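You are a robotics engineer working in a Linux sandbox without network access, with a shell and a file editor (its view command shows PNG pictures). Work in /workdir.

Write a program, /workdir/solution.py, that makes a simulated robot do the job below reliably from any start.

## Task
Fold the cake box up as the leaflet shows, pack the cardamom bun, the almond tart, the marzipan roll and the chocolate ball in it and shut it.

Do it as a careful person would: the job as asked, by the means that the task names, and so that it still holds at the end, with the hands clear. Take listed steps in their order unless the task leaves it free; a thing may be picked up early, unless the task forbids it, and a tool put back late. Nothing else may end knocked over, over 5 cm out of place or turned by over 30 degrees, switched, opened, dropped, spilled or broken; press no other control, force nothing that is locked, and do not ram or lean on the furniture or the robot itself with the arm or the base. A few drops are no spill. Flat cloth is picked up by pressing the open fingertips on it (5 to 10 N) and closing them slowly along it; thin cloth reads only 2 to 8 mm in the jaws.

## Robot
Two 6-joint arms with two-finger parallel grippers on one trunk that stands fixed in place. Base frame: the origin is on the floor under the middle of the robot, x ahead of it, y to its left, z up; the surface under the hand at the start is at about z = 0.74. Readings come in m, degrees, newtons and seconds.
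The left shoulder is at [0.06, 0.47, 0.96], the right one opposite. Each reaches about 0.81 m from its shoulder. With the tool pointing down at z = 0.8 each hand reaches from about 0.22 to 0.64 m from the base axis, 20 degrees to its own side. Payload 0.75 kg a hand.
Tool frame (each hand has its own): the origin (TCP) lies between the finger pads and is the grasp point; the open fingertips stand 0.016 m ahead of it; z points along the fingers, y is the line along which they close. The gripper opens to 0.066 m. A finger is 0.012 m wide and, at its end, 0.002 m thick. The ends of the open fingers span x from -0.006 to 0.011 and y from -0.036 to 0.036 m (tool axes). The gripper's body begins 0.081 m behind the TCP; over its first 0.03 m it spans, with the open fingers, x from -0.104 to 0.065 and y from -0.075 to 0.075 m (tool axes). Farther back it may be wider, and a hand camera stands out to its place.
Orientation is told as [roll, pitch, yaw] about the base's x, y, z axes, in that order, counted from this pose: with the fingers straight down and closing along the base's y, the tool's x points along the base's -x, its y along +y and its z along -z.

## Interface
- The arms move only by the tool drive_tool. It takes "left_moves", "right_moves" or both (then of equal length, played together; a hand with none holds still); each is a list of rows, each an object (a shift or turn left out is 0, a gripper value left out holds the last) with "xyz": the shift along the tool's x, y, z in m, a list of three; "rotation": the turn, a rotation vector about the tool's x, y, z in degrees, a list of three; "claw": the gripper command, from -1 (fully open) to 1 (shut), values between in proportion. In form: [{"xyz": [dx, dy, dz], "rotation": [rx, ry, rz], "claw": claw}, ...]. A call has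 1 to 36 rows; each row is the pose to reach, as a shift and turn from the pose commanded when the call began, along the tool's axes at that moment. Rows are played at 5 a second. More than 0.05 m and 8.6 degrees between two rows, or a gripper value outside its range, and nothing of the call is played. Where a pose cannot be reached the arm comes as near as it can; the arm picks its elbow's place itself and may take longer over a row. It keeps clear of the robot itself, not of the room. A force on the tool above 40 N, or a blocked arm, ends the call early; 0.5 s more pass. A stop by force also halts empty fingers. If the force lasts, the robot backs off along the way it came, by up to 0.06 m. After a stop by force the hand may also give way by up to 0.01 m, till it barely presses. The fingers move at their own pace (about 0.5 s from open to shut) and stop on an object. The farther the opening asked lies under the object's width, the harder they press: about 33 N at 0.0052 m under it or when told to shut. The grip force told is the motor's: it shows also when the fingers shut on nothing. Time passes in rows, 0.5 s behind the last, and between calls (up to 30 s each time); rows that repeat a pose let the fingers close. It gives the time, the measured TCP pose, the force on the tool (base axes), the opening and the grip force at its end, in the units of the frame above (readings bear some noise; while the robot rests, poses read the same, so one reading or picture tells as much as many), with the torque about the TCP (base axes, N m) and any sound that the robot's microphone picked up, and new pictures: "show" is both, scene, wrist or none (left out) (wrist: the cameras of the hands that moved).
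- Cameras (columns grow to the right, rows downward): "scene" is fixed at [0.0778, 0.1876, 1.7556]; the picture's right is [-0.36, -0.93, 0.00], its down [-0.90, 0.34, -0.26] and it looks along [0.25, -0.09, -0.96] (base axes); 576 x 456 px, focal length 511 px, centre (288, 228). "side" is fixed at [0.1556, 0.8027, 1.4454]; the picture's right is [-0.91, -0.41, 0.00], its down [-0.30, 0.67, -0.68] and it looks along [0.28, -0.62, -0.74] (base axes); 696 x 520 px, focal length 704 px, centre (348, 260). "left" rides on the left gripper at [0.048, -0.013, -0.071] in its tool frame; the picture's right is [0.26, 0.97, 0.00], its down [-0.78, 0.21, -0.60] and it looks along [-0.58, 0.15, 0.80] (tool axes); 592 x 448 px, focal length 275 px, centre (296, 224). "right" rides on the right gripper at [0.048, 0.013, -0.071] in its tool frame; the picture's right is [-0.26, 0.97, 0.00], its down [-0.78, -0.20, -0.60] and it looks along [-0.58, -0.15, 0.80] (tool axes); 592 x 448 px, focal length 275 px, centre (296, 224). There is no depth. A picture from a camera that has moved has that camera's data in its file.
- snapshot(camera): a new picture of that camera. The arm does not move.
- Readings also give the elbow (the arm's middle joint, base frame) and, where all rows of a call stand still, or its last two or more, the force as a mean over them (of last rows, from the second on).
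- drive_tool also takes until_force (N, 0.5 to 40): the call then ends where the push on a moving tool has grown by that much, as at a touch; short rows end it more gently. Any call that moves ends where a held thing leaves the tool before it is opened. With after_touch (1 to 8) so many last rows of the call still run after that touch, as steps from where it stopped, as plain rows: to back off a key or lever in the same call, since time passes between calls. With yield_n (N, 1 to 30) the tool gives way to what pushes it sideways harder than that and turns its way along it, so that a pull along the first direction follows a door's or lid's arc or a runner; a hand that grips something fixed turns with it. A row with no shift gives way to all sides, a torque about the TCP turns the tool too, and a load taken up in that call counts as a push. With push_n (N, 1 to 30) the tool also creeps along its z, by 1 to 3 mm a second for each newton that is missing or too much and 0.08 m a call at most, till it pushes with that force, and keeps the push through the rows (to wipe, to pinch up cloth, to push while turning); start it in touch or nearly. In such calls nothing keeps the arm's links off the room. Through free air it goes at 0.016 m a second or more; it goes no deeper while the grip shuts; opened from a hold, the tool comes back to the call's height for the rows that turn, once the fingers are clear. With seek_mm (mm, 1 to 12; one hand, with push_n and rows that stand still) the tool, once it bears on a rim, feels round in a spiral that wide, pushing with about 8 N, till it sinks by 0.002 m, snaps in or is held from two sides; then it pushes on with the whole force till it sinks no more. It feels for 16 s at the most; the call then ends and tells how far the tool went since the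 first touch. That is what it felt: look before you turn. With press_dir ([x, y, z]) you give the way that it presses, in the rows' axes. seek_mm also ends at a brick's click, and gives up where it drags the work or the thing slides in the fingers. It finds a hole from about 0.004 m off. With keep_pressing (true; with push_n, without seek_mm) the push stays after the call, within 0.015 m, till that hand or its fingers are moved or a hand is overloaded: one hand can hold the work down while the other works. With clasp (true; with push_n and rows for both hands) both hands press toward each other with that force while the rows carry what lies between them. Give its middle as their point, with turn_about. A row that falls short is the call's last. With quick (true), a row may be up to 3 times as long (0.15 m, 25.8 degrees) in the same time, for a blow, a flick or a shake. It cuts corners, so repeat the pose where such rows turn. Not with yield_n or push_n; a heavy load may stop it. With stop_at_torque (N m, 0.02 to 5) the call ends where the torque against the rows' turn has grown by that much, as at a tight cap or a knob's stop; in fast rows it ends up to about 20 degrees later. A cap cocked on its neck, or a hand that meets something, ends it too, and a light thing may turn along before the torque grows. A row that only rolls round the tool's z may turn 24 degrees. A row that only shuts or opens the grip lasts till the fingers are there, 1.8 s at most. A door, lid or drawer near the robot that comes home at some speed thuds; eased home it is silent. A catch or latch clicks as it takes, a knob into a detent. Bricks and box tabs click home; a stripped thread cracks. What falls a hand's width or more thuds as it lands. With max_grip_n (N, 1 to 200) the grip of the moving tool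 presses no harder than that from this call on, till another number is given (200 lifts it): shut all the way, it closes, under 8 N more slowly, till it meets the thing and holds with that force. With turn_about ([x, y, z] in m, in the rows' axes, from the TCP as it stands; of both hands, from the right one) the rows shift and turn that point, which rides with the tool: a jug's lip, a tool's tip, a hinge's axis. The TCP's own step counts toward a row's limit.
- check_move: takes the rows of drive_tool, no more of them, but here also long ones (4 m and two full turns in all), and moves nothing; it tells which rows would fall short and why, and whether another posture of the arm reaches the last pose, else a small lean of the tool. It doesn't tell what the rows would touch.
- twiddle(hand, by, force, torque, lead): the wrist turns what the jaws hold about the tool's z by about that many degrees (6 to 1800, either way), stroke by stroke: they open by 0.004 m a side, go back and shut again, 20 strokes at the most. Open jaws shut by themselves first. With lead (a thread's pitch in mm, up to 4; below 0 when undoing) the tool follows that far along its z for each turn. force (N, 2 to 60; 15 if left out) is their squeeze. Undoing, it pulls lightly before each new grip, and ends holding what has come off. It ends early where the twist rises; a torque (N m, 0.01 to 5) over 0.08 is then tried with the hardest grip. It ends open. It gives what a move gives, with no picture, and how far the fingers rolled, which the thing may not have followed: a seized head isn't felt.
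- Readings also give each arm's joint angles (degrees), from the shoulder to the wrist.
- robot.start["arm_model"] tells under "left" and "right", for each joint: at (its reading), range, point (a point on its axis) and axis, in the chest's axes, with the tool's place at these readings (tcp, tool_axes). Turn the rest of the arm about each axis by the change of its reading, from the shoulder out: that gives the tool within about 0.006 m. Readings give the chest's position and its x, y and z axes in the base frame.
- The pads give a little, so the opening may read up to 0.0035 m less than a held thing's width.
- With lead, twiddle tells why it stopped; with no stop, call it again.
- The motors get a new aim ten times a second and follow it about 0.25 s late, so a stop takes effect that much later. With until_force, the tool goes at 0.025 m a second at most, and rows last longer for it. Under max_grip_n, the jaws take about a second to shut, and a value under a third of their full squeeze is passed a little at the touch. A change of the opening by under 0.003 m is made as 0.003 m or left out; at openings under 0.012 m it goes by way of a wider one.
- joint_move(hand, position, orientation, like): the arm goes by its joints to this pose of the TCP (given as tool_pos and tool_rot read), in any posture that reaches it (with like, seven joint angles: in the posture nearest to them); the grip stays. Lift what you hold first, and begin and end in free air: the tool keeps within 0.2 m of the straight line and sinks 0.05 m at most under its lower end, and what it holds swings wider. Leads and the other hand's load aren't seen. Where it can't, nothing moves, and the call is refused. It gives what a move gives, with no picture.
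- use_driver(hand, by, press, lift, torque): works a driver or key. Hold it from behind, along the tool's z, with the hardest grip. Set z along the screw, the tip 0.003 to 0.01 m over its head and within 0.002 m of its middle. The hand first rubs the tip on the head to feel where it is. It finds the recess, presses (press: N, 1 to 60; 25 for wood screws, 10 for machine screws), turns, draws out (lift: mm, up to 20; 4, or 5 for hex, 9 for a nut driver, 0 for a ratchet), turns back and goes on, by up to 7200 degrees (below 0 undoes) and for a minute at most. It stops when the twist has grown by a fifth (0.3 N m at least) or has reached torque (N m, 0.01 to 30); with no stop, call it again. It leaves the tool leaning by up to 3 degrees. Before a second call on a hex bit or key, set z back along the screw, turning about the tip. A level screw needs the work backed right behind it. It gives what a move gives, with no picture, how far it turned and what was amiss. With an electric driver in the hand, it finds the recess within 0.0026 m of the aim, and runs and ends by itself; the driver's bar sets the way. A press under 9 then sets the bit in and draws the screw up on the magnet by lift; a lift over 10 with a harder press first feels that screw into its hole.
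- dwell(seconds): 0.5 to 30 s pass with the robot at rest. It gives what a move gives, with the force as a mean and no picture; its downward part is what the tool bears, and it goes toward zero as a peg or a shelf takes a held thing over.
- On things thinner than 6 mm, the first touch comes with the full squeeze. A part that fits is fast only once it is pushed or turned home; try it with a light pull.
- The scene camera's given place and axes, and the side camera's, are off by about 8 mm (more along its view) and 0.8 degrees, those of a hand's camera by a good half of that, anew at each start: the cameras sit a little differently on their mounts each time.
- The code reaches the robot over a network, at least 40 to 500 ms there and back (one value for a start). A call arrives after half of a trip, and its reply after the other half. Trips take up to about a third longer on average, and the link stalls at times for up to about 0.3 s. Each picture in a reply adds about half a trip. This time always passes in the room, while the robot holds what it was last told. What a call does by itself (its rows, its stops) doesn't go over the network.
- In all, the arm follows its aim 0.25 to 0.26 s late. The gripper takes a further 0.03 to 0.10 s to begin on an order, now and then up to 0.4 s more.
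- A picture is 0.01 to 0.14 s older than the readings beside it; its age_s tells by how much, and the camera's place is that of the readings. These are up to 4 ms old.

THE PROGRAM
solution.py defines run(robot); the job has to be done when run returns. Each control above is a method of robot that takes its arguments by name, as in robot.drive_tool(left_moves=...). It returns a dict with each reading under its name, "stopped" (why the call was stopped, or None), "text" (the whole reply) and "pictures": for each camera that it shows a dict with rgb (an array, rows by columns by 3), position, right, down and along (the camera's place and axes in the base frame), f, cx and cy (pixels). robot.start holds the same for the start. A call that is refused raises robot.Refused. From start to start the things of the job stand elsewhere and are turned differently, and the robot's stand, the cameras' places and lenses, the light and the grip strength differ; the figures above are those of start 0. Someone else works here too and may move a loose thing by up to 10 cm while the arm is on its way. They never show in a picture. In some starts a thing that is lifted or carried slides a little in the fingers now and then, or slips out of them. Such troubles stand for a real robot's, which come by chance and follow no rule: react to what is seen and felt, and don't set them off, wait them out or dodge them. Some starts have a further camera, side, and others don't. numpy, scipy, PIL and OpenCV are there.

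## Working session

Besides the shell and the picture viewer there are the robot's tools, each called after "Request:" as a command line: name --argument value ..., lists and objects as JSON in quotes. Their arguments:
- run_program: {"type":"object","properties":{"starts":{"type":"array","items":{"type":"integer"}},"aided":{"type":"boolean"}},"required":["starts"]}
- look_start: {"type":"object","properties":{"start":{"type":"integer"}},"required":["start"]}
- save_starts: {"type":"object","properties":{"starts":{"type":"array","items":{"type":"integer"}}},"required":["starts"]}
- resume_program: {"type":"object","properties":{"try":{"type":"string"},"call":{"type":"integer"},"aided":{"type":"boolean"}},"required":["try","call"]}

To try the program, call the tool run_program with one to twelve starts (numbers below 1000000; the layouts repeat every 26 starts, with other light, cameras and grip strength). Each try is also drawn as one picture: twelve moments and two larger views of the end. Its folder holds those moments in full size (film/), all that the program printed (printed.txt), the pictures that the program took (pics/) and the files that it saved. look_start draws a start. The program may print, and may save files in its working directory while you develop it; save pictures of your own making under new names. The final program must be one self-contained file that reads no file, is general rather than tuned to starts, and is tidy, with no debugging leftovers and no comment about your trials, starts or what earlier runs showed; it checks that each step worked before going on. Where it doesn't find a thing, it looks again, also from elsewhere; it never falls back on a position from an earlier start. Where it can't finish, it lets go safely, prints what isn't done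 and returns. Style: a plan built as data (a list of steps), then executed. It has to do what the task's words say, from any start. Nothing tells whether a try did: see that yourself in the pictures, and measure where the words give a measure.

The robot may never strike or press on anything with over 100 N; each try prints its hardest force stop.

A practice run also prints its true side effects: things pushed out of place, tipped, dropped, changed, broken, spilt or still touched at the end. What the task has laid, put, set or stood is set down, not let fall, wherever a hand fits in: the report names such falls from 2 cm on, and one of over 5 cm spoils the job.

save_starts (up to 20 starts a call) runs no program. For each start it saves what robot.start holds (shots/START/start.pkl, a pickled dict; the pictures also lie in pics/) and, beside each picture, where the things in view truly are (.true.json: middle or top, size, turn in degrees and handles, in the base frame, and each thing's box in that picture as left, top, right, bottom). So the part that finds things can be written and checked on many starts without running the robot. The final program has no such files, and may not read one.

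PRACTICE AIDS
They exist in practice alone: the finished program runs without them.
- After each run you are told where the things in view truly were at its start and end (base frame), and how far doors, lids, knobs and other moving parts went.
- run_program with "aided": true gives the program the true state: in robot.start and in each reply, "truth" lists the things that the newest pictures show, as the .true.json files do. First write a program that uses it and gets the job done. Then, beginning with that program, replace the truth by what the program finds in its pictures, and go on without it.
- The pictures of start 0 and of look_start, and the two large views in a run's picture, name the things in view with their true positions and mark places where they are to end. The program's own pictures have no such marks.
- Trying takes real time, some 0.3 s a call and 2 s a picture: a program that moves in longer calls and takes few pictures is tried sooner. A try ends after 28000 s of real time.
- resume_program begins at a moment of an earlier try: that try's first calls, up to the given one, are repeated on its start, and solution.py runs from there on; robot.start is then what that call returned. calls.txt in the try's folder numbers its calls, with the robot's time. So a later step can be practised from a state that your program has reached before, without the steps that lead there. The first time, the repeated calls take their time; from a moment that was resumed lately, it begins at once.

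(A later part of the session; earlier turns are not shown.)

```bash
cd /workdir; cat fin/e_job.py
```

```text
# ------------------------------------------------------------------------ looking and getting about

PARKING = {'left': Aim(np.array([0.30, 0.42, 0.98]), DOWNWARD, JAWS),
           'right': Aim(np.array([0.30, -0.35, 0.98]), DOWNWARD, JAWS)}


class Job:
    """The robot, with what it knows of the box and of the room on the table.

    loose lists the groups of creases that were worked since the last look, each as {name: range}.
    """

    def __init__(self, robot):
        self.rig = Rig(robot)
        self.arms, self.box, self.room = self.rig.arms, np.zeros(3 + len(CREASES)), None
        self.loose, self.packed, self.tray = [], {}, None

    def angle(self, name):
        return self.box[SLOT[name]]

    def expect(self, angles):
        for name, angle in angles.items():
            self.box[SLOT[name]] = angle

    def vector(self, x, y, z=0):
        return turn([0, 0, self.box[2]]) @ [x, y, z]

    def at(self, x, y, z):
        return np.r_[self.box[:2] / 1000, TABLE] + self.vector(x, y, z) / 1000

    def local(self, place):
        return 1000 * (place - self.at(0, 0, 0)) @ turn([0, 0, self.box[2]])

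    def aim(self, place, toward, lean, spin, claw=None):
        """An Aim told in the box's frame."""
        return Aim(self.at(*place), leaning(toward + self.box[2], lean, spin + self.box[2]), claw)

    def move(self, hand, aims, **how):
        return self.rig.move({hand: aims}, **how)

    def travel(self, hand, aim):
        """Bring a hand to an aim through free air, over whatever part of the box is in the way."""
        start, outline = self.arms[hand].aim, edge_places(panel_poses(self.box[None]))[0]
        line = np.linspace(start.place[:2], aim.place[:2], 12)
        near = np.linalg.norm(outline[:, None, :2] - line, axis=2).min(1) < 0.07
        height = outline[near, 2].max(initial=TABLE + 0.045) + 0.022
        first, last = (raised(end, max(0, height - end.place[2])) for end in (start, aim))
        way = [first] * int(height > start.place[2]) + self.rig.arc(hand, first, last) + [aim]
        if not self.move(hand, way, speed=40, swing=7.5, hold=1, free=True, grip=200):
            raise Failed(f'the {hand} hand met something on its way')

    def park(self, *hands):
        for hand in hands:
            if np.linalg.norm(self.arms[hand].aim.place - PARKING[hand].place) > 0.01:
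                self.travel(hand, PARKING[hand])

    def lift(self, hand, height=0.08):
        """Take the force off a hand and raise it."""
        aim = self.arms[hand].aim
        self.move(hand, [raised(aim, 0), raised(aim, height)], hold=1)

    def let_go(self):
        """Free both hands from whatever they hold or bear on."""
        for hand, arm in self.arms.items():
            aim = raised(arm.aim, 0)._replace(claw=min(JAWS, arm.width + 14))
            if aim.place[2] < TABLE + 0.075 or arm.squeeze > 2:
                back = aim._replace(place=aim.place - 0.025 * aim.axes[:, 2])
                for way in ([aim, aim, back, raised(back, 0.07)], [aim, aim, raised(aim, 0.08)]):
                    with suppress(Unreachable):
                        self.move(hand, way, speed=15, hold=1, grip=200)
                        break

    def find(self):
        """Find the box anywhere on the table: with the scene camera, or else from a hand held high."""
        self.park('left', 'right')
        state = find_box(self.rig.picture('scene'), self.box)
        for y in (0.2, 0.05, 0.3):
            if state is None:
                self.travel('left', Aim(np.array([0.32, y, 1.02]), leaning(180, 10, 90), JAWS))
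                state = find_box(self.rig.picture('left'), self.box)
        if state is None:
            raise Failed('the box is nowhere to be seen')
        self.box = state

    def fit(self, pictures):
        """Fit the box to pictures, searching wider where it doesn't fit well nearby; True if it fits."""
        best = fit_box(pictures, self.box, self.loose)
        if best.match < 0.7:
            wide = fit_box(pictures, self.box, self.loose, 30, 14)
            best = wide if wide.match > best.match + 0.08 else best
        if best.match > 0.5:
            self.box, self.loose = best.state, []
        return best.match > 0.5

    def look(self, view, earlier=()):
        """Measure the box from a view of the left hand."""
        if not self.arms['right'].aim.force.any():
            self.park('right')
        for _ in range(3):
            with suppress(Unreachable):
                self.travel('left', view())
            if self.fit([self.rig.picture('left'), *earlier, self.rig.picture('scene')]):
                return
            if self.arms['right'].aim.force.any():
                self.lift('right')
            self.find()
            earlier = ()
        raise Failed('the box does not look as it should')

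    def survey(self):
        self.look(lambda: self.aim((0, -20, 130), 0, 0, 0, JAWS))

    def glance(self, hand):
        """Check from just above that the box is still where it was, and true up its place."""
        fit = fit_box([self.rig.picture(hand)], self.box, shift=5, spin=2.5)
        if fit.match > 0.6:
            self.box[:3] = fit.state[:3]
            return
        scene = self.rig.picture('scene')
        if bare_share(scene, self.box) > 0.035 or np.abs(fit_box([scene], self.box).state - self.box)[:3].max() > 6:
            raise Moved('the box has been moved')

    def land(self, hand, target, height=0.07):
        """Set a hand down gently at target(), an Aim on the box."""
        self.travel(hand, raised(target(), height))
        self.glance(hand)
        self.move(hand, [raised(target(), 0.01)], hold=1, free=True)
        self.move(hand, [target()], speed=4)

    def hold_down(self, hand, place, toward, lean, spin, force):
        """Keep the box where it is with the shut fingertips of one hand."""
        def pose(_=None):
            return self.aim(place, toward, lean, spin, 0)
        self.land(hand, pose, 0.08)
        bearing = Bearing(self.rig, hand, force, pose)
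        bearing.build(None)
        return bearing


# Each crease's middle, the heading toward its panel's free edge, and how far that is.
HINGES = {'right side': ((91.4, 0), 0, 53.5), 'left side': ((-91.4, 0), 180, 53.5),
          'right wing': ((86.3, 200), 0, 46.1), 'left wing': ((-86.3, 200), 180, 46.1),
          'flap': ((0, 273), 90, 45.3), 'inner wall': ((0, -136.4), -90, 51.6),
          'front wall': ((0, -76.5), -90, 61), 'back wall': ((0, 76.6), 90, 196)}


class Hinge:
    """A crease seen from its end: places and forces are (out, up), out being toward the free edge."""

    def __init__(self, job, name, shift=(0, 0), spin=None, slant=False):
        middle, self.outward, self.length = HINGES[name]
        self.job, self.name, self.middle, self.slant = job, name, np.add(middle, shift), slant
        self.spin = self.outward % 180 if spin is None else spin
        self.outer = 1 if cos(self.outward - self.spin) > 0 else -1

    def aim(self, place, lean, claw=None, force=(0, 0), finger=0):
        """The fingers lean outward; finger is how far outward of their middle the placed point lies."""
        out = polar(self.outward)
        aim = self.job.aim((*self.middle + out * place[0], place[1]), self.outward, lean, self.spin, claw)
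        axes = aim.axes @ turn([0, self.slant * self.outer * max(-7, lean / 4), 0])
        return Aim(aim.place, axes, claw, self.job.vector(*out * force[0], force[1]), self.outer * finger)

    def view(self):
        return self.aim((-85, 120), 22, JAWS)


# Fingertip places and tool directions (toward, lean, spin) from which each hand looks at the flat blank.
CALIBRATION_VIEWS = {
    'left': [((30, 150, 130), 0, 0, 0), ((40, 60, 110), -90, 30, 30), ((40, -60, 100), -60, 20, 90),
             ((0, 60, 110), 180, 25, 90), ((-40, 120, 130), 180, 15, 170), ((20, 200, 130), 90, 15, 140)],
    'right': [((40, -150, 130), 90, 20, 90), ((40, -60, 100), 70, 40, 130), ((0, -70, 110), 110, 35, 180),
              ((0, -100, 90), 90, 35, 60), ((-20, -170, 110), 90, 5, 170), ((-30, -160, 120), 120, 20, 0)]}


def calibrate(job):
    """Find the flat blank and use it as a target to learn where hands and cameras truly are."""
    job.rig.scene_pose = None
    job.find()
    state, before, pictures = job.box.copy(), job.rig.picture('scene'), []
    for hand, views in CALIBRATION_VIEWS.items():
        job.box[:3] = np.clip(state[:3], (330, 100, -10), (400, 200 if hand == 'left' else 150, 10))
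        for view in views:
            with suppress(Unreachable):
                job.travel(hand, job.aim(*view, JAWS))
                pictures.append(job.rig.picture(hand))
        job.park(hand)
    calibrations, job.box, count = fit_arms(pictures, state)
    scene, pivot = job.rig.picture('scene'), job.at(0, 0, 0)
    first, last = (locate_camera(picture, job.box, pivot, (0.015, 0.014)) for picture in (before, scene))
    corners = np.array([job.at(90, -130, 0), job.at(90, 130, 0)])
    drift = np.abs(scene.project(corners, *first[:2]) - scene.project(corners, *last[:2])).max()
    if count < 4 or min(first[-1], last[-1]) < 0.35 and max(first[-1], last[-1]) > 0.5 or drift > 2.5:
        raise Failed('the pictures of the blank do not agree')
    for hand, calibration in calibrations.items():
        job.arms[hand].calibrate(calibration)
    job.rig.scene_pose = scene.place, scene.axes = last[:2]
    job.room = free_room([scene, *pictures], job.box)


# ---------------------------------------------------------------------------------- moving the box

# Where the box has to lie for some work: the best pose (x, y, yaw), the bounds within which the
# work can be done, and places on the table (box frame) that the hand needs for it.
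Spot = namedtuple('Spot', 'home low high needs', defaults=((),))


def cramped(job, spot, poses):
    """For each pose of the box, how much (mm) it lacks of a safe distance from the leaflet and the tray."""
    outline = job.local(edge_places(panel_poses(job.box[None]))[0, ::3])
    x, y = np.vstack([outline[outline[:, 2] < 60, :2], np.reshape(spot.needs, (-1, 2))]).T
    c, s = cos(poses[:, 2:]), sin(poses[:, 2:])
    places = poses[:, None, :2] + np.dstack([c * x - s * y, s * x + c * y])
    return np.maximum(15 - np.nan_to_num(sample(job.room, cells(places / 1000)), nan=99).min(1), 0)


def clear_pose(job, spot):
    """The pose well within a spot's bounds that keeps the box best clear of other things."""
    steps = np.linspace(np.add(spot.low, (9, 9, 4)), np.subtract(spot.high, (9, 9, 4)), 9).T
    poses = np.vstack([spot.home, np.stack(np.meshgrid(*steps), -1).reshape(-1, 3)])
    return poses[np.argmin(6 * cramped(job, spot, poses) + np.abs(poses - spot.home) @ [1, 1, 3])]


def drag(job, goal):
    """Slide the flat blank to a pose with a fingertip of each hand on it."""
    start = job.box.copy()

    def pin(place, lean, share):
        job.box[:3] = start[:3] + (goal - start[:3]) * share
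        aim = job.aim((*place, 3), 90 - job.box[2], lean, 90, 0)
        job.box[:3] = start[:3]
        return aim

    def choose(hand, places, leans):
        for place, lean in product(places, leans):
            ends = [pin(place, lean, share) for share in (0, 1)]
            if min(end.place[0] for end in ends) > 0.275 and job.arms[hand].reaches(*ends, raised(ends[1], 0.08)):
                return place, lean
        raise Failed(f'the {hand} hand cannot get at the blank')

    pins = {'left': choose('left', [(0, 200), (70, 200), (70, 105), (70, 50), (120, 100), (120, 30)], [0]),
            'right': choose('right', [(0, -160), (70, -160)], [8, 15, 22, 29, 36])}
    holds = {hand: job.hold_down(hand, (*place, 3), 90 - job.box[2], lean, 90, 15)
             for hand, (place, lean) in pins.items()}
    start = job.box.copy()
    for hand, hold in holds.items():
        hold.pose = partial(pin, *pins[hand])
        hold.pull = 3 * unit(hold.pose(1).place - hold.pose(0).place)
    for shares in np.minimum(ramp(0, 1.5, 24), 1).reshape(6, 4):
        moved = job.rig.move({hand: hold.aims(shares) for hand, hold in holds.items()}, speed=30)
        lags = [(hold.pose(shares[-1]).place - hold.arm.tips()[0]) * [1000, 1000, 0] for hold in holds.values()]
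        for hold, lag in zip(holds.values(), lags):
            hold.trim(moved)
            hold.pull = np.clip(hold.pull + 0.2 * lag, -7, 7)
        if shares[-1] == 1 and np.abs(lags).max() < 5:
            break
    job.box[:3] = goal
    job.lift('left')
    job.lift('right')
    job.park('right')


def carry(job, goal, side='right'):
    """Take a standing side between the fingers, which sets it upright, and move the box by it."""
    hinge = Hinge(job, f'{side} side', spin=0)

    def astride():
        return hinge.aim((45 / np.tan(np.radians(job.angle(hinge.name))), 22), 0, 40)

    job.park('right')
    job.travel('left', raised(astride(), 0.06))
    job.glance('left')
    names = [hinge.name] + [f'{side} front ear'] * int(job.angle('front wall') > 20)
    job.loose = [{name: (job.angle(name) - 6, job.angle(name) + 18)} for name in names]
    job.move('left', [astride()], speed=15, hold=1, free=True)
    job.move('left', [astride()._replace(claw=0)], hold=4, grip=20)
    job.box[:3] = goal
    job.move('left', [hinge.aim((0, 23), 0)], speed=15, swing=4, hold=1)
    opened = hinge.aim((0, 23), 0, 40)
    job.move('left', [opened, opened, raised(opened, 0.06)], speed=15, hold=1, grip=200)
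    job.look(hinge.view)


def place(job, spot):
    """Bring the box to a spot, unless it is there."""
    for _ in range(3):
        pose, goal = job.box[:3], clear_pose(job, spot)
        now, best = cramped(job, spot, np.array([pose, goal]))
        if (pose >= spot.low).all() and (pose <= spot.high).all() and now < best + 10:
            return
        if job.angle('right side') > 48:
            carry(job, goal)
        else:
            drag(job, goal)
            job.survey()
```

```bash
cd /workdir; cat fin/f_fold.py
```

```text
# ------------------------------------------------------------------------------ breaking the creases

def seat(job, hinge, force, setback, lean=0, width=JAWS):
    """Press the left hand's inner fingertip on the card behind a crease. Rows are (lean, width, claw)."""
    def pose(row):
        lean, width, claw = row
        return hinge.aim((-setback, 3 + 2 * sin(lean)), lean, claw, finger=-width / 2)

    job.land('left', lambda: pose((lean, width, width)))
    job.loose = [{hinge.name: (max(-3, job.angle(hinge.name) - 15), min(108, job.angle(hinge.name) + 48))}]
    bearing = Bearing(job.rig, 'left', force, pose)
    bearing.build((lean, width, None))
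    return bearing


def unseat(job, hinge, bearing, lean):
    """Open, stand the hand up, lift it and see what angle the crease has kept."""
    widths = ramp(bearing.arm.width, JAWS, max(2, int(lean / 7) + 1))
    bearing.asked *= 0.55
    rows = [(lean, widths[0], widths[0]), *zip(ramp(lean, 0, len(widths)), widths, widths)]
    bearing.go(rows, chunk=30, grip=200)
    job.lift('left')
    job.look(hinge.view, [job.rig.picture('left')])


def pinch_up(job, hinge, squeeze, top):
    """First lift of a flat panel: one tip on the table behind its edge, one on the card; squeeze and lean."""
    arm, span, lean = job.arms['left'], hinge.length + 4, -1.3
    width = min(JAWS, span + 5)
    bearing = seat(job, hinge, 24, 4, lean, width)
    unloaded = arm.torque @ arm.tips()[1][:, 0]
    for _ in range(12):
        axes = arm.tips()[1]
        drop = -axes[2, 1] * hinge.outer * width
        if drop > 2.9 or drop > 1.9 and abs(arm.torque @ axes[:, 0] - unloaded) > 0.35:
            break
        lean -= np.clip(0.6 * (2.2 - drop), 0.25, 0.7)
        bearing.go([(lean, width, None)], hold=1, gain=0.3)
    bearing.go([(lean, w, span - 10) for w in np.linspace(width, span, 3)], hold=6, grip=squeeze)
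    for goal in ramp(lean, top, 6):
        if arm.width < span - 8 or arm.width < span - 6 and arm.squeeze < 2:
            break
        bearing.go([(a, arm.width, None) for a in ramp(lean, goal, 6 if lean < 10 else 3)], chunk=9)
        lean = goal
    unseat(job, hinge, bearing, max(lean, 1))


def lever_up(job, hinge, most=None):
    """Bend a panel that is off the table further: catch its edge on the outer finger and lean, to most at most."""
    arm, length, rest, top = job.arms['left'], hinge.length, job.angle(hinge.name), 45
    setback = min(22, 61 - length * cos(rest), 0.6 * rest)
    bearing = seat(job, hinge, 20, setback)
    least = 0 if most is None else setback * cos(top) + length * cos(most - top) - 3
    bearing.go([(0, w, least) for w in ramp(JAWS, setback + length * cos(rest), 3)], hold=6, grip=6)
    edge = np.sqrt(length ** 2 - min(length, abs(arm.width - setback + 1)) ** 2)

    def width(lean):
        return setback * cos(lean) + np.sqrt(max(4, length ** 2 - (edge + setback * sin(lean)) ** 2))

    for start, end in zip(np.linspace(0, top, 7), ramp(0, top, 6)):
        excess = arm.width - width(start)
        bearing.go([(lean, max(3, width(lean) + excess), None) for lean in ramp(start, end, 3)])
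    bearing.go([(top, arm.width, None)], hold=5)
    unseat(job, hinge, bearing, top)


def fold_over(job, hinge, angle):
    """Fold a standing panel far over toward the inner finger, so that it springs back to upright."""
    setback, top = min(42, 60 - hinge.length * cos(job.angle(hinge.name))), 42
    bearing = seat(job, hinge, 18, setback)
    if 'side' in hinge.name:
        job.loose += [{hinge.name.replace('side', f'{end} ear'): (-45, 10)} for end in ('front', 'back')]
    width = (setback - 1) * sin(angle) / sin(angle - top)
    bearing.go([(lean, JAWS, None) for lean in ramp(0, top, 10)], chunk=2)
    bearing.go([(top, w, w) for w in ramp(JAWS, width, 12)], hold=3, grip=20)
    job.rig.dwell(6)
    bearing.asked *= 0.8
    bearing.go([(top, w, w) for w in ramp(width, JAWS, 6)], chunk=30, grip=200)
    unseat(job, hinge, bearing, top)


def bend(job, name, goal, spot, most=None):
    """Work a crease until it stays at goal by itself."""
    hinge, folds = Hinge(job, name), 0
    for stroke in range(12):
        if job.angle(name) >= goal or folds == 3:
            return
        place(job, spot)
        if job.angle(name) < 7:
            pinch_up(job, hinge, (9, 8, 11)[stroke % 3], 44 if name == 'inner wall' else 34)
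        elif job.angle(name) < 58:
            lever_up(job, hinge, most)
        else:
            fold_over(job, hinge, max(140, goal + 67) + 3 * folds)
            folds += 1


def swing_ear(job, side, end):
    """One fingertip stands on the floor while the other swings an ear far round toward it."""
    sx, sy, name = (1 if side == 'right' else -1), (1 if end == 'back' else -1), f'{side} {end} ear'
    start, bulge = max(0, job.angle(name)), max(0, 50 * cos(job.angle(f'{side} side')))

    def along(angle):
        return np.array([-sx * sin(angle), sy * cos(angle)])

    pin, angles = 44 * along(160), np.linspace(start, 155, 15)
    reaches = [np.interp(a, (start, 160), (28, 44)) * along(a) + (3 + max(0, bulge * cos(a)) / 2) * along(a - 90) - pin
               for a in angles]
    reaches.insert(0, JAWS * along(start - 80))
    spins = np.unwrap([heading(reach) for reach in reaches], period=360)
    rows = list(zip(spins, np.minimum(np.linalg.norm(reaches, axis=1), JAWS), [start, *angles]))

    def pose(row, flip):
        spin, width, angle = row
        slant, jaws = np.array([sx * np.interp(angle, (35, 90), (-7, 3)), 0]), polar(spin)
        slant += (7 - slant @ jaws) * jaws
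        aim = job.aim((*pin + (sx * 91.4, sy * 73.3), 3), heading(slant), np.hypot(*slant), spin + 180 * flip, width)
        return aim._replace(offset=(flip - 0.5) * width)

    def wrist_turn(flip):
        with suppress(Unreachable):
            return np.abs(np.unwrap([job.arms['left'].joints(pose(row, flip))[5] for row in rows])).max()
        return np.inf

    flip = min((0, 1), key=wrist_turn)
    job.land('left', lambda: pose(rows[0], flip), 0.082)
    job.loose = [{f'{side} side': (66, 99), name: (-20, 100)}]
    bearing = Bearing(job.rig, 'left', 22, lambda row: pose(row, flip))
    bearing.build(rows[0])
    bearing.go(rows[1:], hold=15, speed=25)
    spin, width, _ = rows[1 + np.argmin(np.abs(angles - 83))]
    bearing.asked *= 0.7
    bearing.go(list(zip(ramp(spins[-1], spin, 6), ramp(rows[-1][1], min(JAWS, width + 12), 6), [99] * 6)), 9, speed=20)
    job.lift('left', 0.085)
    job.look(Hinge(job, f'{side} side', (0, sy * 73.3 + 30)).view, [job.rig.picture('left')])


def turn_in_ear(job, side, end, goal, spot):
    for _ in range(3):
        if job.angle(f'{side} {end} ear') < goal:
            place(job, spot)
            swing_ear(job, side, end)


# ------------------------------------------------------------------------------- the front wall

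SIDES = ('left', 'right')
ROLL = {'front wall': (30, 100), 'inner wall': (12, 186)}


def hold_floor(job):
    job.hold_down('left', (-20, 45, 3), -90, 27, 90, 20)


def wedge_front(job, spot):
    """The right hand gets under the raised inner wall and lifts the front wall, while the left holds the floor."""
    place(job, spot)
    hold_floor(job)
    job.rig.clicks = 0
    job.loose = [{'front wall': (-2, 70), 'inner wall': (0, 60)}, *({f'{side} side': (60, 99)} for side in SIDES)]
    hinge, edge = Hinge(job, 'front wall', slant=True), 60 + 54 * cos(job.angle('inner wall'))

    def tip(place, force=(0, 0)):
        return hinge.aim(place, -42, JAWS, force, JAWS / 2)

    def behind(angle, push=1):
        return tip(48 * polar(angle) + 2 * polar(angle - 90) + (0, 1.5), push * min(4, angle / 10) * polar(angle + 90))

    job.travel('right', tip((edge + 8, 70)))
    job.move('right', [tip((edge + 8, 14))], speed=20, hold=1, free=True)
    for aims in ([tip((edge + 6, 4)), tip((edge - 12, 4))], [tip((88, 22), (-1, 2))], [tip((66, 4), (-2, 0))],
                 [tip((57, 8), (-2, 2)), tip((49, 18), (-2, 3)), behind(30)], [behind(45), behind(60)],
                 [behind(72), behind(81)]):
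        job.move('right', aims, speed=10, hold=2)
    job.rig.dwell(1.5)
    job.move('right', [behind(66, 0), behind(48, 0), tip((50, 34)), tip((95, 85))], speed=20, hold=1)
    job.lift('left', 0.09)
    job.survey()


def straddle(job, place, lean, width, force=(0, 0), claw=None):
    """The right hand astride the front wall, with its inner fingertip at a place."""
    hinge = Hinge(job, 'front wall', (-50, 0), 270, slant=True)
    return hinge.aim(place, -lean, width if claw is None else claw, force, -width / 2)


def clinch(job):
    """Squeeze the doubled wall and slide the fingers down it, which drags its tabs into their slots."""
    arm = job.arms['right']
    job.move('right', [straddle(job, (-8, 12), 0, 9, claw=0)], speed=8, hold=4, grip=200)
    if arm.width < 20:
        job.expect({'front wall': 90, 'inner wall': 180, 'left front ear': 90, 'right front ear': 90})
        job.move('right', [arm.aim], hold=4, grip=12)
        Bearing(job.rig, 'right', 22, lambda _: straddle(job, (-8, 8), 0, 9, claw=0)).build(None)
    aim = raised(arm.aim, 0)
    job.move('right', [aim._replace(claw=w) for w in (14, 22, 22, 22, 40)] + [raised(aim, 0.1)], hold=1, grip=200)


def roll_front(job, spot):
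    """Push the front wall upright and the inner wall over it and down."""
    if job.angle('left side') < 86:
        place(job, Spot((360, 180, 0), (345, 90, -10), (400, 245, 10)))
        carry(job, job.box[:3].copy(), 'left')
    carry(job, clear_pose(job, spot))
    place(job, spot)
    hold_floor(job)
    tip, job.loose = partial(straddle, job), [ROLL]

    def pushing(wall, bend, lean, width=None, force=4, gap=0):
        """The inner fingertip is on the inner wall; with no width given, the outer one is behind the front wall."""
        reach, slope = np.interp(bend, (90, 120, 155), (28, 36, 46)), wall + bend
        top = 53.2 * polar(wall)
        spot = top + 6.7 * polar(wall + min(90, 0.65 * (bend - 20))) + reach * polar(slope)
        gap += 3.5 + (52 - reach) * np.tan(np.radians(np.clip(113 - lean - slope, 0, 40)))
        spot += gap * polar(slope - 90)
        if width is None:
            jaws, out = polar(-lean), polar(wall - 90)
            width = max((top + 2 * out - spot) @ jaws, (2 - spot @ out) / (jaws @ out))
        return tip(spot + (0, 1.5), lean, width, force * polar(min(slope + 90, wall + 185)))

    wall, bend = job.angle('front wall'), job.angle('inner wall')
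    start = pushing(wall, bend, 30, 0, 0, 20)
    job.travel('right', raised(start, 0.06))
    job.move('right', [start], speed=20, hold=1, free=True)
    stages = [([pushing(wall + 5, bend + 3, 30, 0, 1), pushing(max(70, wall), bend + 12, 30, 0, 3),
                pushing(85, max(55, bend + 20), 30, 0)], None),
              ([pushing(87, max(70, bend + 22), 27, 30), pushing(88, 90, 22)], None),
              ([pushing(89, 105, 17), pushing(89, 120, 12)], 14),
              ([pushing(89, 135, 7, force=6), pushing(89, 150, 3, force=8)], None),
              ([tip((-27, 10), 0, 31, (0, -3))], None), ([tip((-22, 10), 0, 24, (0, -1), 0)], 15),
              ([tip((-16, 10), 0, 18, claw=0)], 22)]
    job.expect({'front wall': 55, 'inner wall': 85})
    for aims, grip in stages:
        job.move('right', aims, speed=8, hold=4, grip=grip)
    clinch(job)
    job.lift('left', 0.09)
    job.survey()


def rolled(job):
    return job.angle('front wall') > 80 and job.angle('inner wall') > 155


def locked(job):
    return rolled(job) and job.rig.clicks >= 2


def press_ridge(job):
    """Press on the inner edge of the rolled wall's top, to push tabs that are in their slots home."""
    arm = job.arms['right']
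    lean = next((lean for lean in (3, 6, 9) if arm.reaches(job.aim((-15, -66, 110), 90, lean, 180))), 12)

    def pose(_=None):
        return job.aim((-15, -69.5, 58), 90, lean, 180, 0)
    job.land('right', pose, 0.05)
    Bearing(job.rig, 'right', 22, pose).build(None)
    job.lift('right', 0.05)


def lock_front(job, spot):
    if not rolled(job):
        roll_front(job, spot)
    else:
        place(job, spot)
        job.park('left')
        job.loose = [ROLL]
        job.land('right', lambda: straddle(job, (-20, 13), 0, 34), 0.07)
        clinch(job)
    if rolled(job) and not locked(job):
        job.park('left')
        job.loose = [ROLL]
        press_ridge(job)
    if job.loose:
        job.survey()
```

```bash
cd /workdir; cat fin/g_pack.py fin/hook.py dev/x1.py
```

```text
# ------------------------------------------------------------------------------------- the lid

def on_lid(wall, lid, along, inside=0):
    """The place on the lid so far along it and off its inner face, as seen from the back wall's hinge."""
    return 53.4 * polar(wall) + along * polar(wall + lid) + inside * polar(wall + lid + 90) + (0, 1.5)


def lid_angles(job):
    return [job.angle(name) for name in ('back wall', 'lid', 'flap')]


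def loosen_lid(job, wall, lid):
    job.loose = [{'back wall': wall, 'lid': lid}, {'flap': (30, 96)}]


def look_at_lid(job):
    job.look(lambda: job.aim((-40, 150, 230), 0, 0, 90, JAWS))


def hoist_lid(job):
    """Pull the lid up by its flap, taut, so that the back wall's crease gives and the lid's stays straight."""
    hinge, (wall, lid, flap) = Hinge(job, 'back wall'), lid_angles(job)

    def holding(wall, lid, flap, claw=0, pull=0, above=0):
        place = on_lid(wall, lid, 143) + (20 + above) * polar(wall + lid + flap)
        return hinge.aim(place, wall + lid + flap - 90, claw, pull * polar(wall + lid + 15))

    loosen_lid(job, (0, 40), (-3, 24))
    job.travel('left', holding(wall, lid, flap, 34, above=70))
    job.move('left', [holding(wall, lid, flap, 34)], speed=15, hold=1, free=True)
    job.move('left', [holding(wall, lid, flap)], hold=5)
    job.move('left', [holding(max(a, wall), 8, np.interp(a, (0, 50), (flap, 45)), pull=min(4, a / 4))
                      for a in (6, 12, 20, 30)], speed=15, hold=2)
    job.move('left', [holding(a, 8, f, pull=4) for a, f in ((42, 45), (52, 43), (62, 40))], speed=15, hold=5)
    job.move('left', [holding(45, 7, 45, pull=2), holding(24, 3, flap), holding(24, 3, flap, 36),
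                      holding(24, 3, flap, 36), holding(24, 3, flap, 36, above=50)], speed=15, hold=1)
    job.expect({'back wall': 22})
    look_at_lid(job)


def push_lid_up(job):
    """Push the back wall upright from behind the lid's far end, and let it spring back."""
    hinge, (wall, lid, _) = Hinge(job, 'back wall'), lid_angles(job)
    edge = on_lid(wall, lid, 143)

    def behind(wall, lid, force=0):
        return hinge.aim(on_lid(wall, lid, 127, -4), -50, 0, force * polar(wall + lid + 70))

    loosen_lid(job, (9, 60), (-3, 24))
    job.travel('left', hinge.aim(edge + (45, 30), -50, 0))
    job.move('left', [hinge.aim(edge + (16, -26), -50)], hold=1, free=True)
    job.move('left', [behind(a, lid + 4, 1.5) for a in np.linspace(wall - 3, 65, 5)], speed=20, hold=1)
    job.move('left', [behind(a, 12, 2) for a in (75, 85, 94)], speed=15, hold=15)
    job.move('left', [behind(a, 6) for a in (80, 65, 50, 38)] + [hinge.aim(on_lid(38, 6, 127, -4) + (40, 0), -50)],
             hold=1)
    job.expect({'back wall': 42})
    look_at_lid(job)


def raise_lid(job, spot):
    """Break the back wall's crease while the box is empty and the right hand can hold its floor."""
    place(job, spot)
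    job.park('left')
    job.hold_down('right', (-35, 20, 3), 90, 22, 90, 18)
    if sum(lid_angles(job)[:2]) < 16:
        hoist_lid(job)
    if sum(lid_angles(job)[:2]) >= 16 and job.arms['right'].aim.force.any():
        push_lid_up(job)
    job.lift('right', 0.1)


def shut_lid(job, spot):
    """The left hand stands the back wall up and tips the lid over; the right keeps the box in place and
    pushes the flap in behind the front wall."""
    place(job, spot)
    hinge, left, right = Hinge(job, 'back wall'), job.arms['left'], job.arms['right']
    job.travel('right', job.aim((0, -112, 90), 90, 45, 180, JAWS))
    job.glance('right')
    stop = job.aim((0, -82, 40), 90, 45, 180)
    job.move('right', [job.aim((0, -92, 40), 90, 45, 180)], hold=1, free=True)
    job.move('right', [stop], speed=5, hold=1)

    def under_lid(wall, lid, along, force=0, gap=0):
        push = force * polar(wall + lid + 90) + (0, -1.5 * (force > 1))
        return hinge.aim(on_lid(wall, lid, along, -3.5 - gap), -68, JAWS, push, -JAWS / 2)

    def on_wall(lean, force, down=2):
        return hinge.aim((2.2, 45.5), -lean, JAWS, (-force, -down), JAWS / 2)

    def front(place, push=0, down=0):
        return hinge.aim(place, 0, None, (push, -down))._replace(axes=stop.axes)

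    def both(left_aims, right_aims, **how):
        job.rig.move({'left': left_aims, 'right': right_aims}, hold=2, **how)

    wall, lid, flap = lid_angles(job)
    loosen_lid(job, (30, 96), (-3, 96))
    start = under_lid(wall, lid, 75, gap=10)
    job.travel('left', start._replace(place=start.place + job.vector(0, 0.085, 0.01)))
    job.move('left', [start], speed=20, hold=1, free=True)
    job.move('left', [under_lid(wall + 3, lid, 75, 1), under_lid(68, lid + 4, 70, 1.5)], speed=10, hold=2)
    both([under_lid(80, lid + 7, 64, 2), under_lid(90, lid + 10, 58, 2.5)], [front((-158.6, 40), 1)], speed=10)
    both([on_wall(64, 4.5, 1.5)], [front((-158.6, 40), 3.5)], speed=6)
    for lean in (46, 33):
        job.move('left', [on_wall(lean, 4.5)], swing=2.5, hold=2)
    both([on_wall(31, 1)], [front((-158.6, 40))])

    job.expect({'back wall': 90, 'lid': 67})
    pictures = [job.rig.picture('scene'), job.rig.picture('left')]
    job.box = fit_box(pictures, job.box, [{'back wall': (84, 96), 'lid': (48, 81)}]).state
    wall, lid, _ = lid_angles(job)
    edge, hanging, push = on_lid(wall, lid, 143), wall + lid + flap, 2

    def on_flap(angle, push=0, gap=0):
        return front(edge + 29 * polar(angle) + (5 + gap) * polar(angle - 90), push)

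    job.move('right', [front((-190, 45)), on_flap(hanging, gap=18)], speed=15, hold=1, free=True)
    job.move('right', [on_flap(hanging), on_flap((hanging + 250) / 2, 1), on_flap(250, 2)], speed=8, hold=2)
    inside = (-142.6, edge[1] + 29 * sin(262) + 5 * sin(172))
    for _ in range(4):
        short = inside[0] - job.local(right.tips()[0])[1] + job.local(left.finger(hinge.outer))[1] - 3
        if short > 1.5:
            push += min(2, 0.15 * short)
            both([on_wall(31, push)], [front(inside, push)], speed=6)
    both([on_wall(20, push)], [front((inside[0], 61), push, 2)], speed=6, swing=3)
    both([on_wall(20, 1, 3)], [front((-165, 66)), front((-169, 110))], speed=12)
    job.move('left', [on_wall(9, 1, 4)], swing=3, hold=2)
    job.move('right', [front((-120, 110)), front((-120, 80))], speed=15, hold=1, free=True)
    job.move('right', [front((-120, 55), down=8)], speed=6, hold=5)
    away = raised(left.aim, 0)
    job.move('left', [away._replace(place=away.place + job.vector(0, y, z)) for y, z in ((0.008, 0.004), (0.08, 0.12))],
             speed=20, hold=1)
    job.rig.dwell(15)
    job.move('right', [front((-120, 58)), front((-130, 100)), front((-200, 170))], speed=8, hold=1)
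    job.rig.dwell(5)
    job.expect({'back wall': 90, 'lid': 90, 'flap': 90})
    look_at_lid(job)


# ------------------------------------------------------------------------------------ the cakes

FOOT = TABLE + 0.004


def overlook(job, place, height):
    """A picture from the right hand's camera, held straight over a place."""
    for lean, spin in product((20, 28, 36), (150, 180, 120)):
        axes = leaning(spin - 90, lean, spin + 180)
        aim = Aim(place + height * UP + axes @ (TIP - mount('right', np.zeros(6))[0]), axes, JAWS)
        if job.arms['right'].reaches(aim):
            job.travel('right', aim)
            return job.rig.picture('right')
    raise Unreachable('the right hand cannot look there')


def locate_cake(job, cake):
    """Look for a cake over the tray, then wherever the scene camera suggests, then all round."""
    if job.tray is None:
        job.park('right')
        scene = job.rig.picture('scene')
        seen = [find_cake(scene, each, np.array([0.42, -0.22, FOOT]), 220) for each in CAKES.values()]
        job.tray = np.median([sighting.place for sighting in seen], 0)
    places = [job.tray, job.at(0, -110, 4), job.at(0, -20, 4), job.tray + [0.09, 0, 0], job.tray - [0.09, 0, 0],
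              job.tray - [0, 0.12, 0]]
    for place in places:
        with suppress(Unreachable):
            seen = find_cake(overlook(job, place, 0.27), cake, place, 170)
            if seen.match > 0.38:
                return seen
    raise Failed('it is nowhere to be seen')


def in_box(job, place):
    x, y, _ = job.local(place)
    return abs(x) < 78 and abs(y) < 60


def grasp(cake, foot, lean, spin):
    """The Aim at which the pads lie on both sides of a cake's widest part."""
    ahead = (cake.girth - 8) * np.tan(np.radians(lean))
    return Aim(foot + np.r_[ahead * polar(spin - 90), 8] / 1000, leaning(spin - 90, lean, spin))


def pack(job, name, spot):
    """Take a cake gently from the tray and set it down in its slot."""
    cake, arm = CAKES[name], job.arms['right']
    place(job, spot)
    job.park('left')
    seen = locate_cake(job, cake)
    if in_box(job, seen.place):
        job.packed[name] = seen.place
        return

    def put(lean):
        return grasp(cake, job.at(*cake.slot[:2], 3.5), lean, cake.slot[2] + job.box[2])

    lean = next((lean for lean in range(20, 36, 3) if arm.reaches(put(lean), raised(put(lean), 0.075))), 36)
    length, width = 2 * half_sizes(cake)
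    goal, gape = arm.joints(put(lean)), max(40, width + 10)
    spins = seen.yaw + np.array([90, 270]) if length > width else np.arange(0, 360, 15)
    spins = [spin for spin in spins if arm.reaches(grasp(cake, seen.place, lean, spin))]
    if not spins:
        raise Failed('it lies out of reach')
    spin = min(spins, key=lambda s: np.abs(arm.joints(grasp(cake, seen.place, lean, s), goal) - goal)[3:].sum())
    take = grasp(cake, seen.place, lean, spin)._replace(claw=gape)
    job.travel('right', raised(take, 0.045))
    close_up = find_cake(job.rig.picture('right'), cake, seen.place, 24)
    if close_up.match < 0.3 or np.linalg.norm(close_up.place - seen.place) > 0.009:
        raise Failed('it has been moved')
    take = grasp(cake, (seen.place + close_up.place) / 2, lean, spin)
    job.move('right', [raised(take, 0.022)], speed=12, hold=1, free=True)
    job.move('right', [take], speed=7, hold=1, free=True)
    job.move('right', [take._replace(claw=width - 12)], hold=9, grip=3)

    def holds():
        return arm.width < width + 4 and arm.squeeze > 0.8

    def set_down(aim):
        job.move('right', [raised(aim, 0.015)], speed=12, hold=1, free=True)
        job.move('right', [aim], speed=5, hold=1)
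        job.move('right', [aim._replace(claw=gape)], hold=3)
        back = aim._replace(place=aim.place - 0.02 * aim.axes[:, 2])
        job.move('right', [back, raised(back, 0.085)], speed=15, hold=1, grip=200)

    try:
        if not holds():
            raise Failed('the fingers did not get it')
        job.move('right', [raised(take, 0.07)], speed=15)
        job.move('right', job.rig.arc('right', arm.aim, raised(put(lean), 0.073)), speed=22, hold=1, free=True)
        if not holds():
            raise Failed('it slipped from the fingers')
        job.glance('right')
    except Failed:
        if holds():
            job.move('right', job.rig.arc('right', arm.aim, raised(take, arm.aim.place[2] - take.place[2])), speed=22)
            set_down(take)
        raise
    set_down(put(lean))
    seen = find_cake(job.rig.picture('right'), cake, job.at(*cake.slot[:2], 3), 45)
    if seen.match > 0.25 and in_box(job, seen.place):
        job.packed[name] = seen.place


# ------------------------------------------------------------------------------------- the plan

SIDE_RIGHT = Spot((370, 180, 2), (285, 140, -12), (390, 240, 16), [(150, 0)])
LID_EDGES = Spot((360, 150, 7), (305, 125, 2), (385, 210, 20))
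SIDE_LEFT = Spot((418, 210, 0), (402, 186, -10), (440, 250, 5))
EARS_LEFT = Spot((390, 220, 0), (362, 181, -7), (420, 250, 7))
EARS_RIGHT = Spot((360, 220, 0), (311, 181, -7), (385, 245, 7), [(155, -60), (155, 60)])
WEDGING = Spot((360, 215, 0), (335, 121, -7), (385, 237, 7), [(0, -200)])
PACKING = Spot((335, 110, -5), (311, 91, -10), (354, 128, 0))

# act(job, *details) is tried until done(job) holds. If it never does, the job goes on only if enough(job) holds.
Step = namedtuple('Step', 'what act details done enough tries', defaults=(None, 4))


def stays(name, least):
    return lambda job: job.angle(name) >= least


def crease(name, goal, least, spot, most=None):
    return Step(f'fold the {name} up', bend, (name, goal, spot, most), stays(name, goal), stays(name, least), 3)


def ear(side, end, goal, spot):
    name = f'{side} {end} ear'
    return Step(f'turn the {name} in', turn_in_ear, (side, end, goal, spot), stays(name, goal), stays(name, 55), 2)


def packing(name):
    return Step(f'pack the {name}', pack, (name, PACKING), lambda job: name in job.packed, tries=7)


PLAN = [
    Step('find the blank', calibrate, (), lambda job: job.room is not None),
    crease('right side', 58, 50, SIDE_RIGHT),
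    crease('right wing', 82, 74, LID_EDGES),
    crease('flap', 42, 30, LID_EDGES, most=98),
    crease('left side', 58, 50, SIDE_LEFT),
    crease('left wing', 82, 74, SIDE_LEFT),
    crease('inner wall', 7, 6, SIDE_LEFT),
    crease('left side', 86, 78, EARS_LEFT),
    ear('left', 'back', 66, EARS_LEFT),
    ear('left', 'front', 76, EARS_LEFT),
    crease('right side', 86, 78, EARS_RIGHT),
    ear('right', 'back', 66, EARS_RIGHT),
    ear('right', 'front', 76, EARS_RIGHT),
    Step('lift the front wall', wedge_front, (WEDGING,), stays('front wall', 25)),
    Step('roll the inner wall over and click it home', lock_front, (PACKING,), locked, rolled, 5),
    Step('raise the back wall and lid', raise_lid, (PACKING,), stays('back wall', 33), stays('back wall', 20)),
    *map(packing, CAKES),
    Step('shut the lid', shut_lid, (PACKING,), lambda job: min(lid_angles(job)[:2]) > 83, tries=3)]


def carry_out(job, step):
    """Try a step until it is done; tells why it isn't, or None."""
    trouble = 'it did not stay'
    for _ in range(step.tries):
        if step.done(job):
            return None
        try:
            step.act(job, *step.details)
        except Failed as failure:
            trouble = str(failure)
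            job.let_go()
            with suppress(Failed):
                job.survey()
    return None if step.done(job) or step.enough and step.enough(job) else trouble


def run(robot):
    job = Job(robot)
    for i, step in enumerate(PLAN):
        trouble = carry_out(job, step)
        if trouble:
            print(f'Could not {step.what}: {trouble}.')
            print('Not done:', '; '.join(left.what for left in PLAN[i:]))
            break
    else:
        print('The box is folded, packed and shut.')
    with suppress(Failed):
        job.park('left', 'right')


# ================================================================ dev hook (logging, checkpoints)
import pickle, sys, time, traceback, os
RESUME, FIRST, LAST, SETUP, UNTIL = None, None, 99, None, 1e9
LOG = open('log.txt', 'w')
np.set_printoptions(suppress=True, linewidth=250, precision=3)
def log(*a): print(*a, file=LOG, flush=True)
def r0(v): return ' '.join('%.0f' % x for x in np.ravel(v))
def r1(v): return ' '.join('%.1f' % x for x in np.ravel(v))
def tname(n): return 'cake box ' + {'flap': 'lid flap', 'right wing': 'right lid wing', 'left wing': 'left lid wing'}.get(n, n)
def short(n): return ''.join(w[0] for w in n.split())
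class Halt(BaseException): pass
class Proxy:
    def __init__(s, robot):
        s.r, s.n, s.start, s.truth, s.fresh, s.t, s.pose, s.step = robot, 0, robot.start, {}, {}, 0, None, 0
        s.note(robot.start)
    def note(s, r):
        s.t = r.get('time_s', s.t)
        if r.get('truth') and r.get('pictures'):
            s.fresh = {t['name']: t for t in r['truth']}; s.truth.update(s.fresh); s.frame()
    def __getattr__(s, name):
        f = getattr(s.r, name)
        def g(**k):
            r = f(**k); s.n += 1; s.note(r)
            if name == 'check_move' and 'short' in r['text']: log('SHORT', r['text'][:300].replace('\n', '|'))
            if name == 'drive_tool':
                extra = [l for l in r['text'].split('\n') if not l.startswith(('left', 'right', 'time_s', 'chest', 'stops so far', 'stopped in row')) or 'short' in l]
                if extra: log('TEXT', s.n, extra)
                if r['stopped']: log('STOP', s.n, r['stopped'][:70])
            return r
        return g
    def ang(s, n): return s.truth.get('cake box ' + n, {'now': 0})['now']
    def frame(s):
        T = s.fresh; flat = lambda *ns: all(abs(s.ang(n)) < 2.5 for n in ns); A = []; P = []; D = []
        K = {'right side': (91.4, 0, -90), 'left side': (-91.4, 0, 90), 'front wall': (0, -76.5, 180), 'back wall': (0, 76.6, 0)}
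        if flat('front wall'): K['wall top'] = (0, -129.7, 180)
        if flat('back wall'): K['lid'] = (0, 130, 0)
        if flat('back wall', 'lid'): K.update({'right lid wing': (86.3, 201.5, -90), 'left lid wing': (-86.3, 201.5, 90), 'lid flap': (0, 273, 0)})
        if 'cake box' in T: A.append(0); P.append(complex(*T['cake box']['centre'][:2])); D.append(np.exp(1j * np.radians(T['cake box']['yaw'])))
        for k, (x, y, a) in K.items():
            t = T.get('cake box ' + k)
            if t: A.append(complex(x, y) / 1000); P.append(complex(*t['pivot'][:2])); D.append(complex(*t['axis'][:2]) * np.exp(-1j * np.radians(a)))
        if A:
            A = np.array(A); P = np.array(P); r = ((P - P.mean()) * np.conj(A - A.mean())).sum() + np.mean(D) * .015; r /= abs(r); c = P.mean() - r * A.mean()
            s.pose = [1000 * c.real, 1000 * c.imag, np.degrees(np.angle(r))]
    def state(s):
        return np.r_[s.pose, [sum(s.truth.get(tname(k), {'now': 0})['now'] for k in [n] + ['wall top'] * (n == 'inner wall')) for n in CREASES]]
P = None; JOB = None
def callers(n=3):
    f, out = sys._getframe(2), []
    while f and len(out) < n:
        if f.f_code.co_name not in ('move', 'g', 'go', '_move', 'wrapped', '_look', 'carry_out', '_carry_out', '<listcomp>'): out.append(f.f_code.co_name)
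        f = f.f_back
    return '<'.join(out)
def report(job, tag):
    est = job.box; T = P.state() if P.pose is not None else est; d = est - T
    ang = ' '.join(f'{short(n)}{T[SLOT[n]]:.0f}' + (f'({d[SLOT[n]]:+.0f})' if abs(d[SLOT[n]]) > 2.5 else '') for n in CREASES if abs(T[SLOT[n]]) > 1.5 or abs(d[SLOT[n]]) > 2.5)
    tilt = P.truth.get('cake box', {}).get('tilt')
    log(tag, P.n, f't{P.t:.0f}', r0(T[:3]), 'd', r1(d[:3]), ang, f'TILT{tilt}' if tilt else '')
def save(job):
    arms = {h: dict(a.__dict__, drive=(tuple(a.drive.aim), *a.drive[1:])) for h, a in job.arms.items()}
    rest = {k: v for k, v in job.__dict__.items() if k not in ('rig', 'arms', 'room')}
    pickle.dump(dict(arms=arms, job=rest, room=None if job.room is None else np.int8(np.clip(job.room, -100, 100)), n=P.n, truth=P.truth, pose=P.pose, step=P.step,
                     rig=dict(clicks=job.rig.clicks, scene_pose=job.rig.scene_pose, gains=job.rig.gains)), open(f'{P.n}.ck', 'wb'))
def load(job, f):
    d = pickle.load(open(f'/workdir/runs/{f}.ck', 'rb'))
    for h, v in d['arms'].items():
        job.arms[h].__dict__.update(v, drive=Drive(Aim(*v['drive'][0]), *v['drive'][1:]))
    job.__dict__.update(d['job']); job.rig.__dict__.update(d['rig']); job.room = None if d['room'] is None else np.float32(d['room'])
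    P.n, P.truth, P.pose, P.step = d['n'], d['truth'], d['pose'], d['step']
_rigmove = Rig.move
def _move(self, ways, *a, **k):
    ok = _rigmove(self, ways, *a, **k)
    for h in ways:
        arm = self.arms[h]; p, R = arm.tips(); aim = arm.drive.aim; B = turn([0, 0, JOB.box[2]]); want = aim.place - aim.axes[:, 1] * aim.offset / 1000
        log(' ', P.n, callers(2), h[0], P.t, '[' + r1(JOB.local(arm.finger(np.sign(aim.offset)))) + '] e', r1(1000 * (p - want) @ B), '/', r1(turn_of(R @ aim.axes.T) @ B),
            'ff', r0(aim.force @ B), 'F', r0(arm.force @ B), 'b %.0f' % arm.borne(), 'w %.1f %.1f' % (arm.width, arm.squeeze))
    if any(n in callers(3) for n in PEEK):
        P.snapshot(camera='right'); P.snapshot(camera='scene'); log('  PEEK', *[f"{k}={P.ang(k)}" for k in PEEKAT], 'tilt', P.truth.get('cake box', {}).get('tilt'), r0(P.pose))
    return ok
PEEK, PEEKAT = (), ('front wall', 'wall top', 'inner wall', 'back wall', 'lid', 'lid flap')
Rig.move = _move
_fit_box = fit_box
def fit_box(pictures, state, free=(), shift=10, spin=5):
    t = time.process_time(); f = _fit_box(pictures, state, free, shift, spin)
    log('  FIT', P.n, [p.camera[0] for p in pictures], shift, 'match %.2f' % f.match, r1(f.state[:3] - state[:3]), 'cpu %.1f' % (time.process_time() - t)); return f
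_joblook, _glance, _find = Job.look, Job.glance, Job.find
def _look(self, *a, **k):
    _joblook(self, *a, **k); report(self, '--- ' + callers(2)); save(self)
    if P.t > UNTIL: raise Halt
Job.look = _look
def wrapped(self, hand): _glance(self, hand); report(self, 'GLANCE ' + hand[0])
Job.glance = wrapped
def wrapped(self): _find(self); report(self, '--- find')
Job.find = wrapped
_fit_arms = fit_arms
def fit_arms(*a):
    out = _fit_arms(*a); log('CAL count', out[2], 'of', len(a[0]), {h: r1(np.degrees(x[6:12])) for h, x in out[0].items()}); return out
_find_cake = find_cake
def find_cake(picture, cake, near, reach):
    s = _find_cake(picture, cake, near, reach); name = next(n for n, c in CAKES.items() if c is cake); t = P.truth.get(name)
    log('CAKE', P.n, name.split()[1], picture.camera, reach, 'match %.2f' % s.match, r0(1000 * s.place[:2]), s.yaw,
        *(['err', r1(1000 * (s.place[:2] - t['centre'][:2])), t.get('yaw'), 'local', r0(JOB.local(np.array(t['centre']))), 'tilt', t.get('tilt')] if t else [])); return s
_init = Failed.__init__
def wrapped(self, *a):
    _init(self, *a); c = callers(5)
    if not any(x in c for x in ('reaches', 'wrist_turn')): log('--- FAILED', P.n, type(self).__name__, *a, c)
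Failed.__init__ = wrapped
_carry = carry_out
def carry_out(job, step):
    P.step = PLAN.index(step); log('=== STEP', P.step, step.what, P.n, f't{P.t:.0f}')
    if P.step > LAST: raise Halt
    out = _carry(job, step); report(job, f'=== end {out}'); P.step += 1; save(job); return out
_run, _jobinit = run, Job.__init__
def wrapped(self, robot):
    global JOB
    _jobinit(self, robot) if not RESUME else _resume(self, robot); JOB = self
    if SETUP: SETUP(self)
def _resume(job, robot):
    robot.start = dict(robot.start, pictures={}); _jobinit(job, robot); load(job, RESUME)
Job.__init__ = wrapped
def run(robot):
    global P, PLAN, carry_out
    P = Proxy(robot); inner = carry_out
    if 'CONFIG' in globals(): globals().update(CONFIG(robot.start['time_s']))
    def carry_out(job, step):
        first = FIRST if FIRST is not None else START[0] if START else (START.append(P.step) or P.step)
        return None if PLAN.index(step) < first else inner(job, step)
    START = []
    try: _run(P)
    except Halt: log('=== HALT', P.n, P.t)
    except Exception: log('=== CRASH', traceback.format_exc()); print(traceback.format_exc()[-600:])
COUNT=[0]
def pinch_up(job, hinge, squeeze, top):
    COUNT[0]+=1; v=(int(abs(P.start['left_tool_pos'][0])*1e4)+COUNT[0])%4; high,fast=v&1,v>>1
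    arm, span, lean = job.arms['left'], hinge.length + 4, -1.6; before=P.state()[SLOT[hinge.name]]
    width = min(JAWS, span + 5)
    bearing = seat(job, hinge, 24, 4, lean, width)
    unloaded = arm.torque @ arm.tips()[1][:, 0]; o=[]
    drop=lambda: -arm.tips()[1][2, 1] * hinge.outer * width
    last=-9
    for _ in range(12):
        d=drop(); tq=(arm.torque @ arm.tips()[1][:, 0] - unloaded)*hinge.outer; o+=[f'{d:.1f}:{tq:.1f}']
        if d > 3.3 or lean<-5.5 or d > 2.2 and abs(tq) > 0.55: break
        lean -= np.clip(0.6 * (2.6 - d), 0.4, 0.8)
        bearing.go([(lean, width, None)], hold=1, gain=0.3)
    bearing.go([(lean, w, span - 10) for w in np.linspace(width, span, 3)], hold=6, grip=9)
    o=o[-3:]+[f'a{lean:.1f} | {arm.width-span:.1f}/{arm.squeeze:.0f} d{drop():.1f} z{job.local(arm.finger(hinge.outer))[2]:.1f} |']
    bearing.go([(a, arm.width, None) for a in ramp(lean, 2, 4)], chunk=9); lean=2
    if high: bearing.go([(lean, arm.width, span-10)], hold=4, grip=16); o+=[f'({arm.width-span:.1f}/{arm.squeeze:.0f})']
    for goal in ramp(lean, top, 2 if fast else 6):
        if arm.width < span - 8 or arm.width < span - 6 and arm.squeeze < 2: break
        bearing.go([(a, arm.width, None) for a in ramp(lean, goal, 6 if lean < 10 and not fast else 3)], chunk=9)
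        lean = goal; o+=[f'{arm.width-span:.1f}/{arm.squeeze:.0f}']
    unseat(job, hinge, bearing, max(lean, 1))
    log('PIN', short(hinge.name), 'H' if high else '-', 'F' if fast else '-', f'{before:.1f}=>{P.state()[SLOT[hinge.name]]:.1f}', *o)
PLAN1=[PLAN[0],crease('right side',7,0,SIDE_RIGHT),crease('right wing',7,0,LID_EDGES),crease('flap',7,0,LID_EDGES),crease('inner wall',7,0,Spot((380,210,0),(340,186,-10),(440,250,8)))]
def fix(job):
    job.box[SLOT['left back ear']]=74; PLAN[14]=PLAN[14]._replace(tries=2,enough=None)
CONFIG=lambda t: dict(RESUME='076_start48/1840',FIRST=14,SETUP=fix,UNTIL=2300,PEEK=('clinch','shut_lid')) if t>1 else dict(PLAN=PLAN1,UNTIL=480)
```

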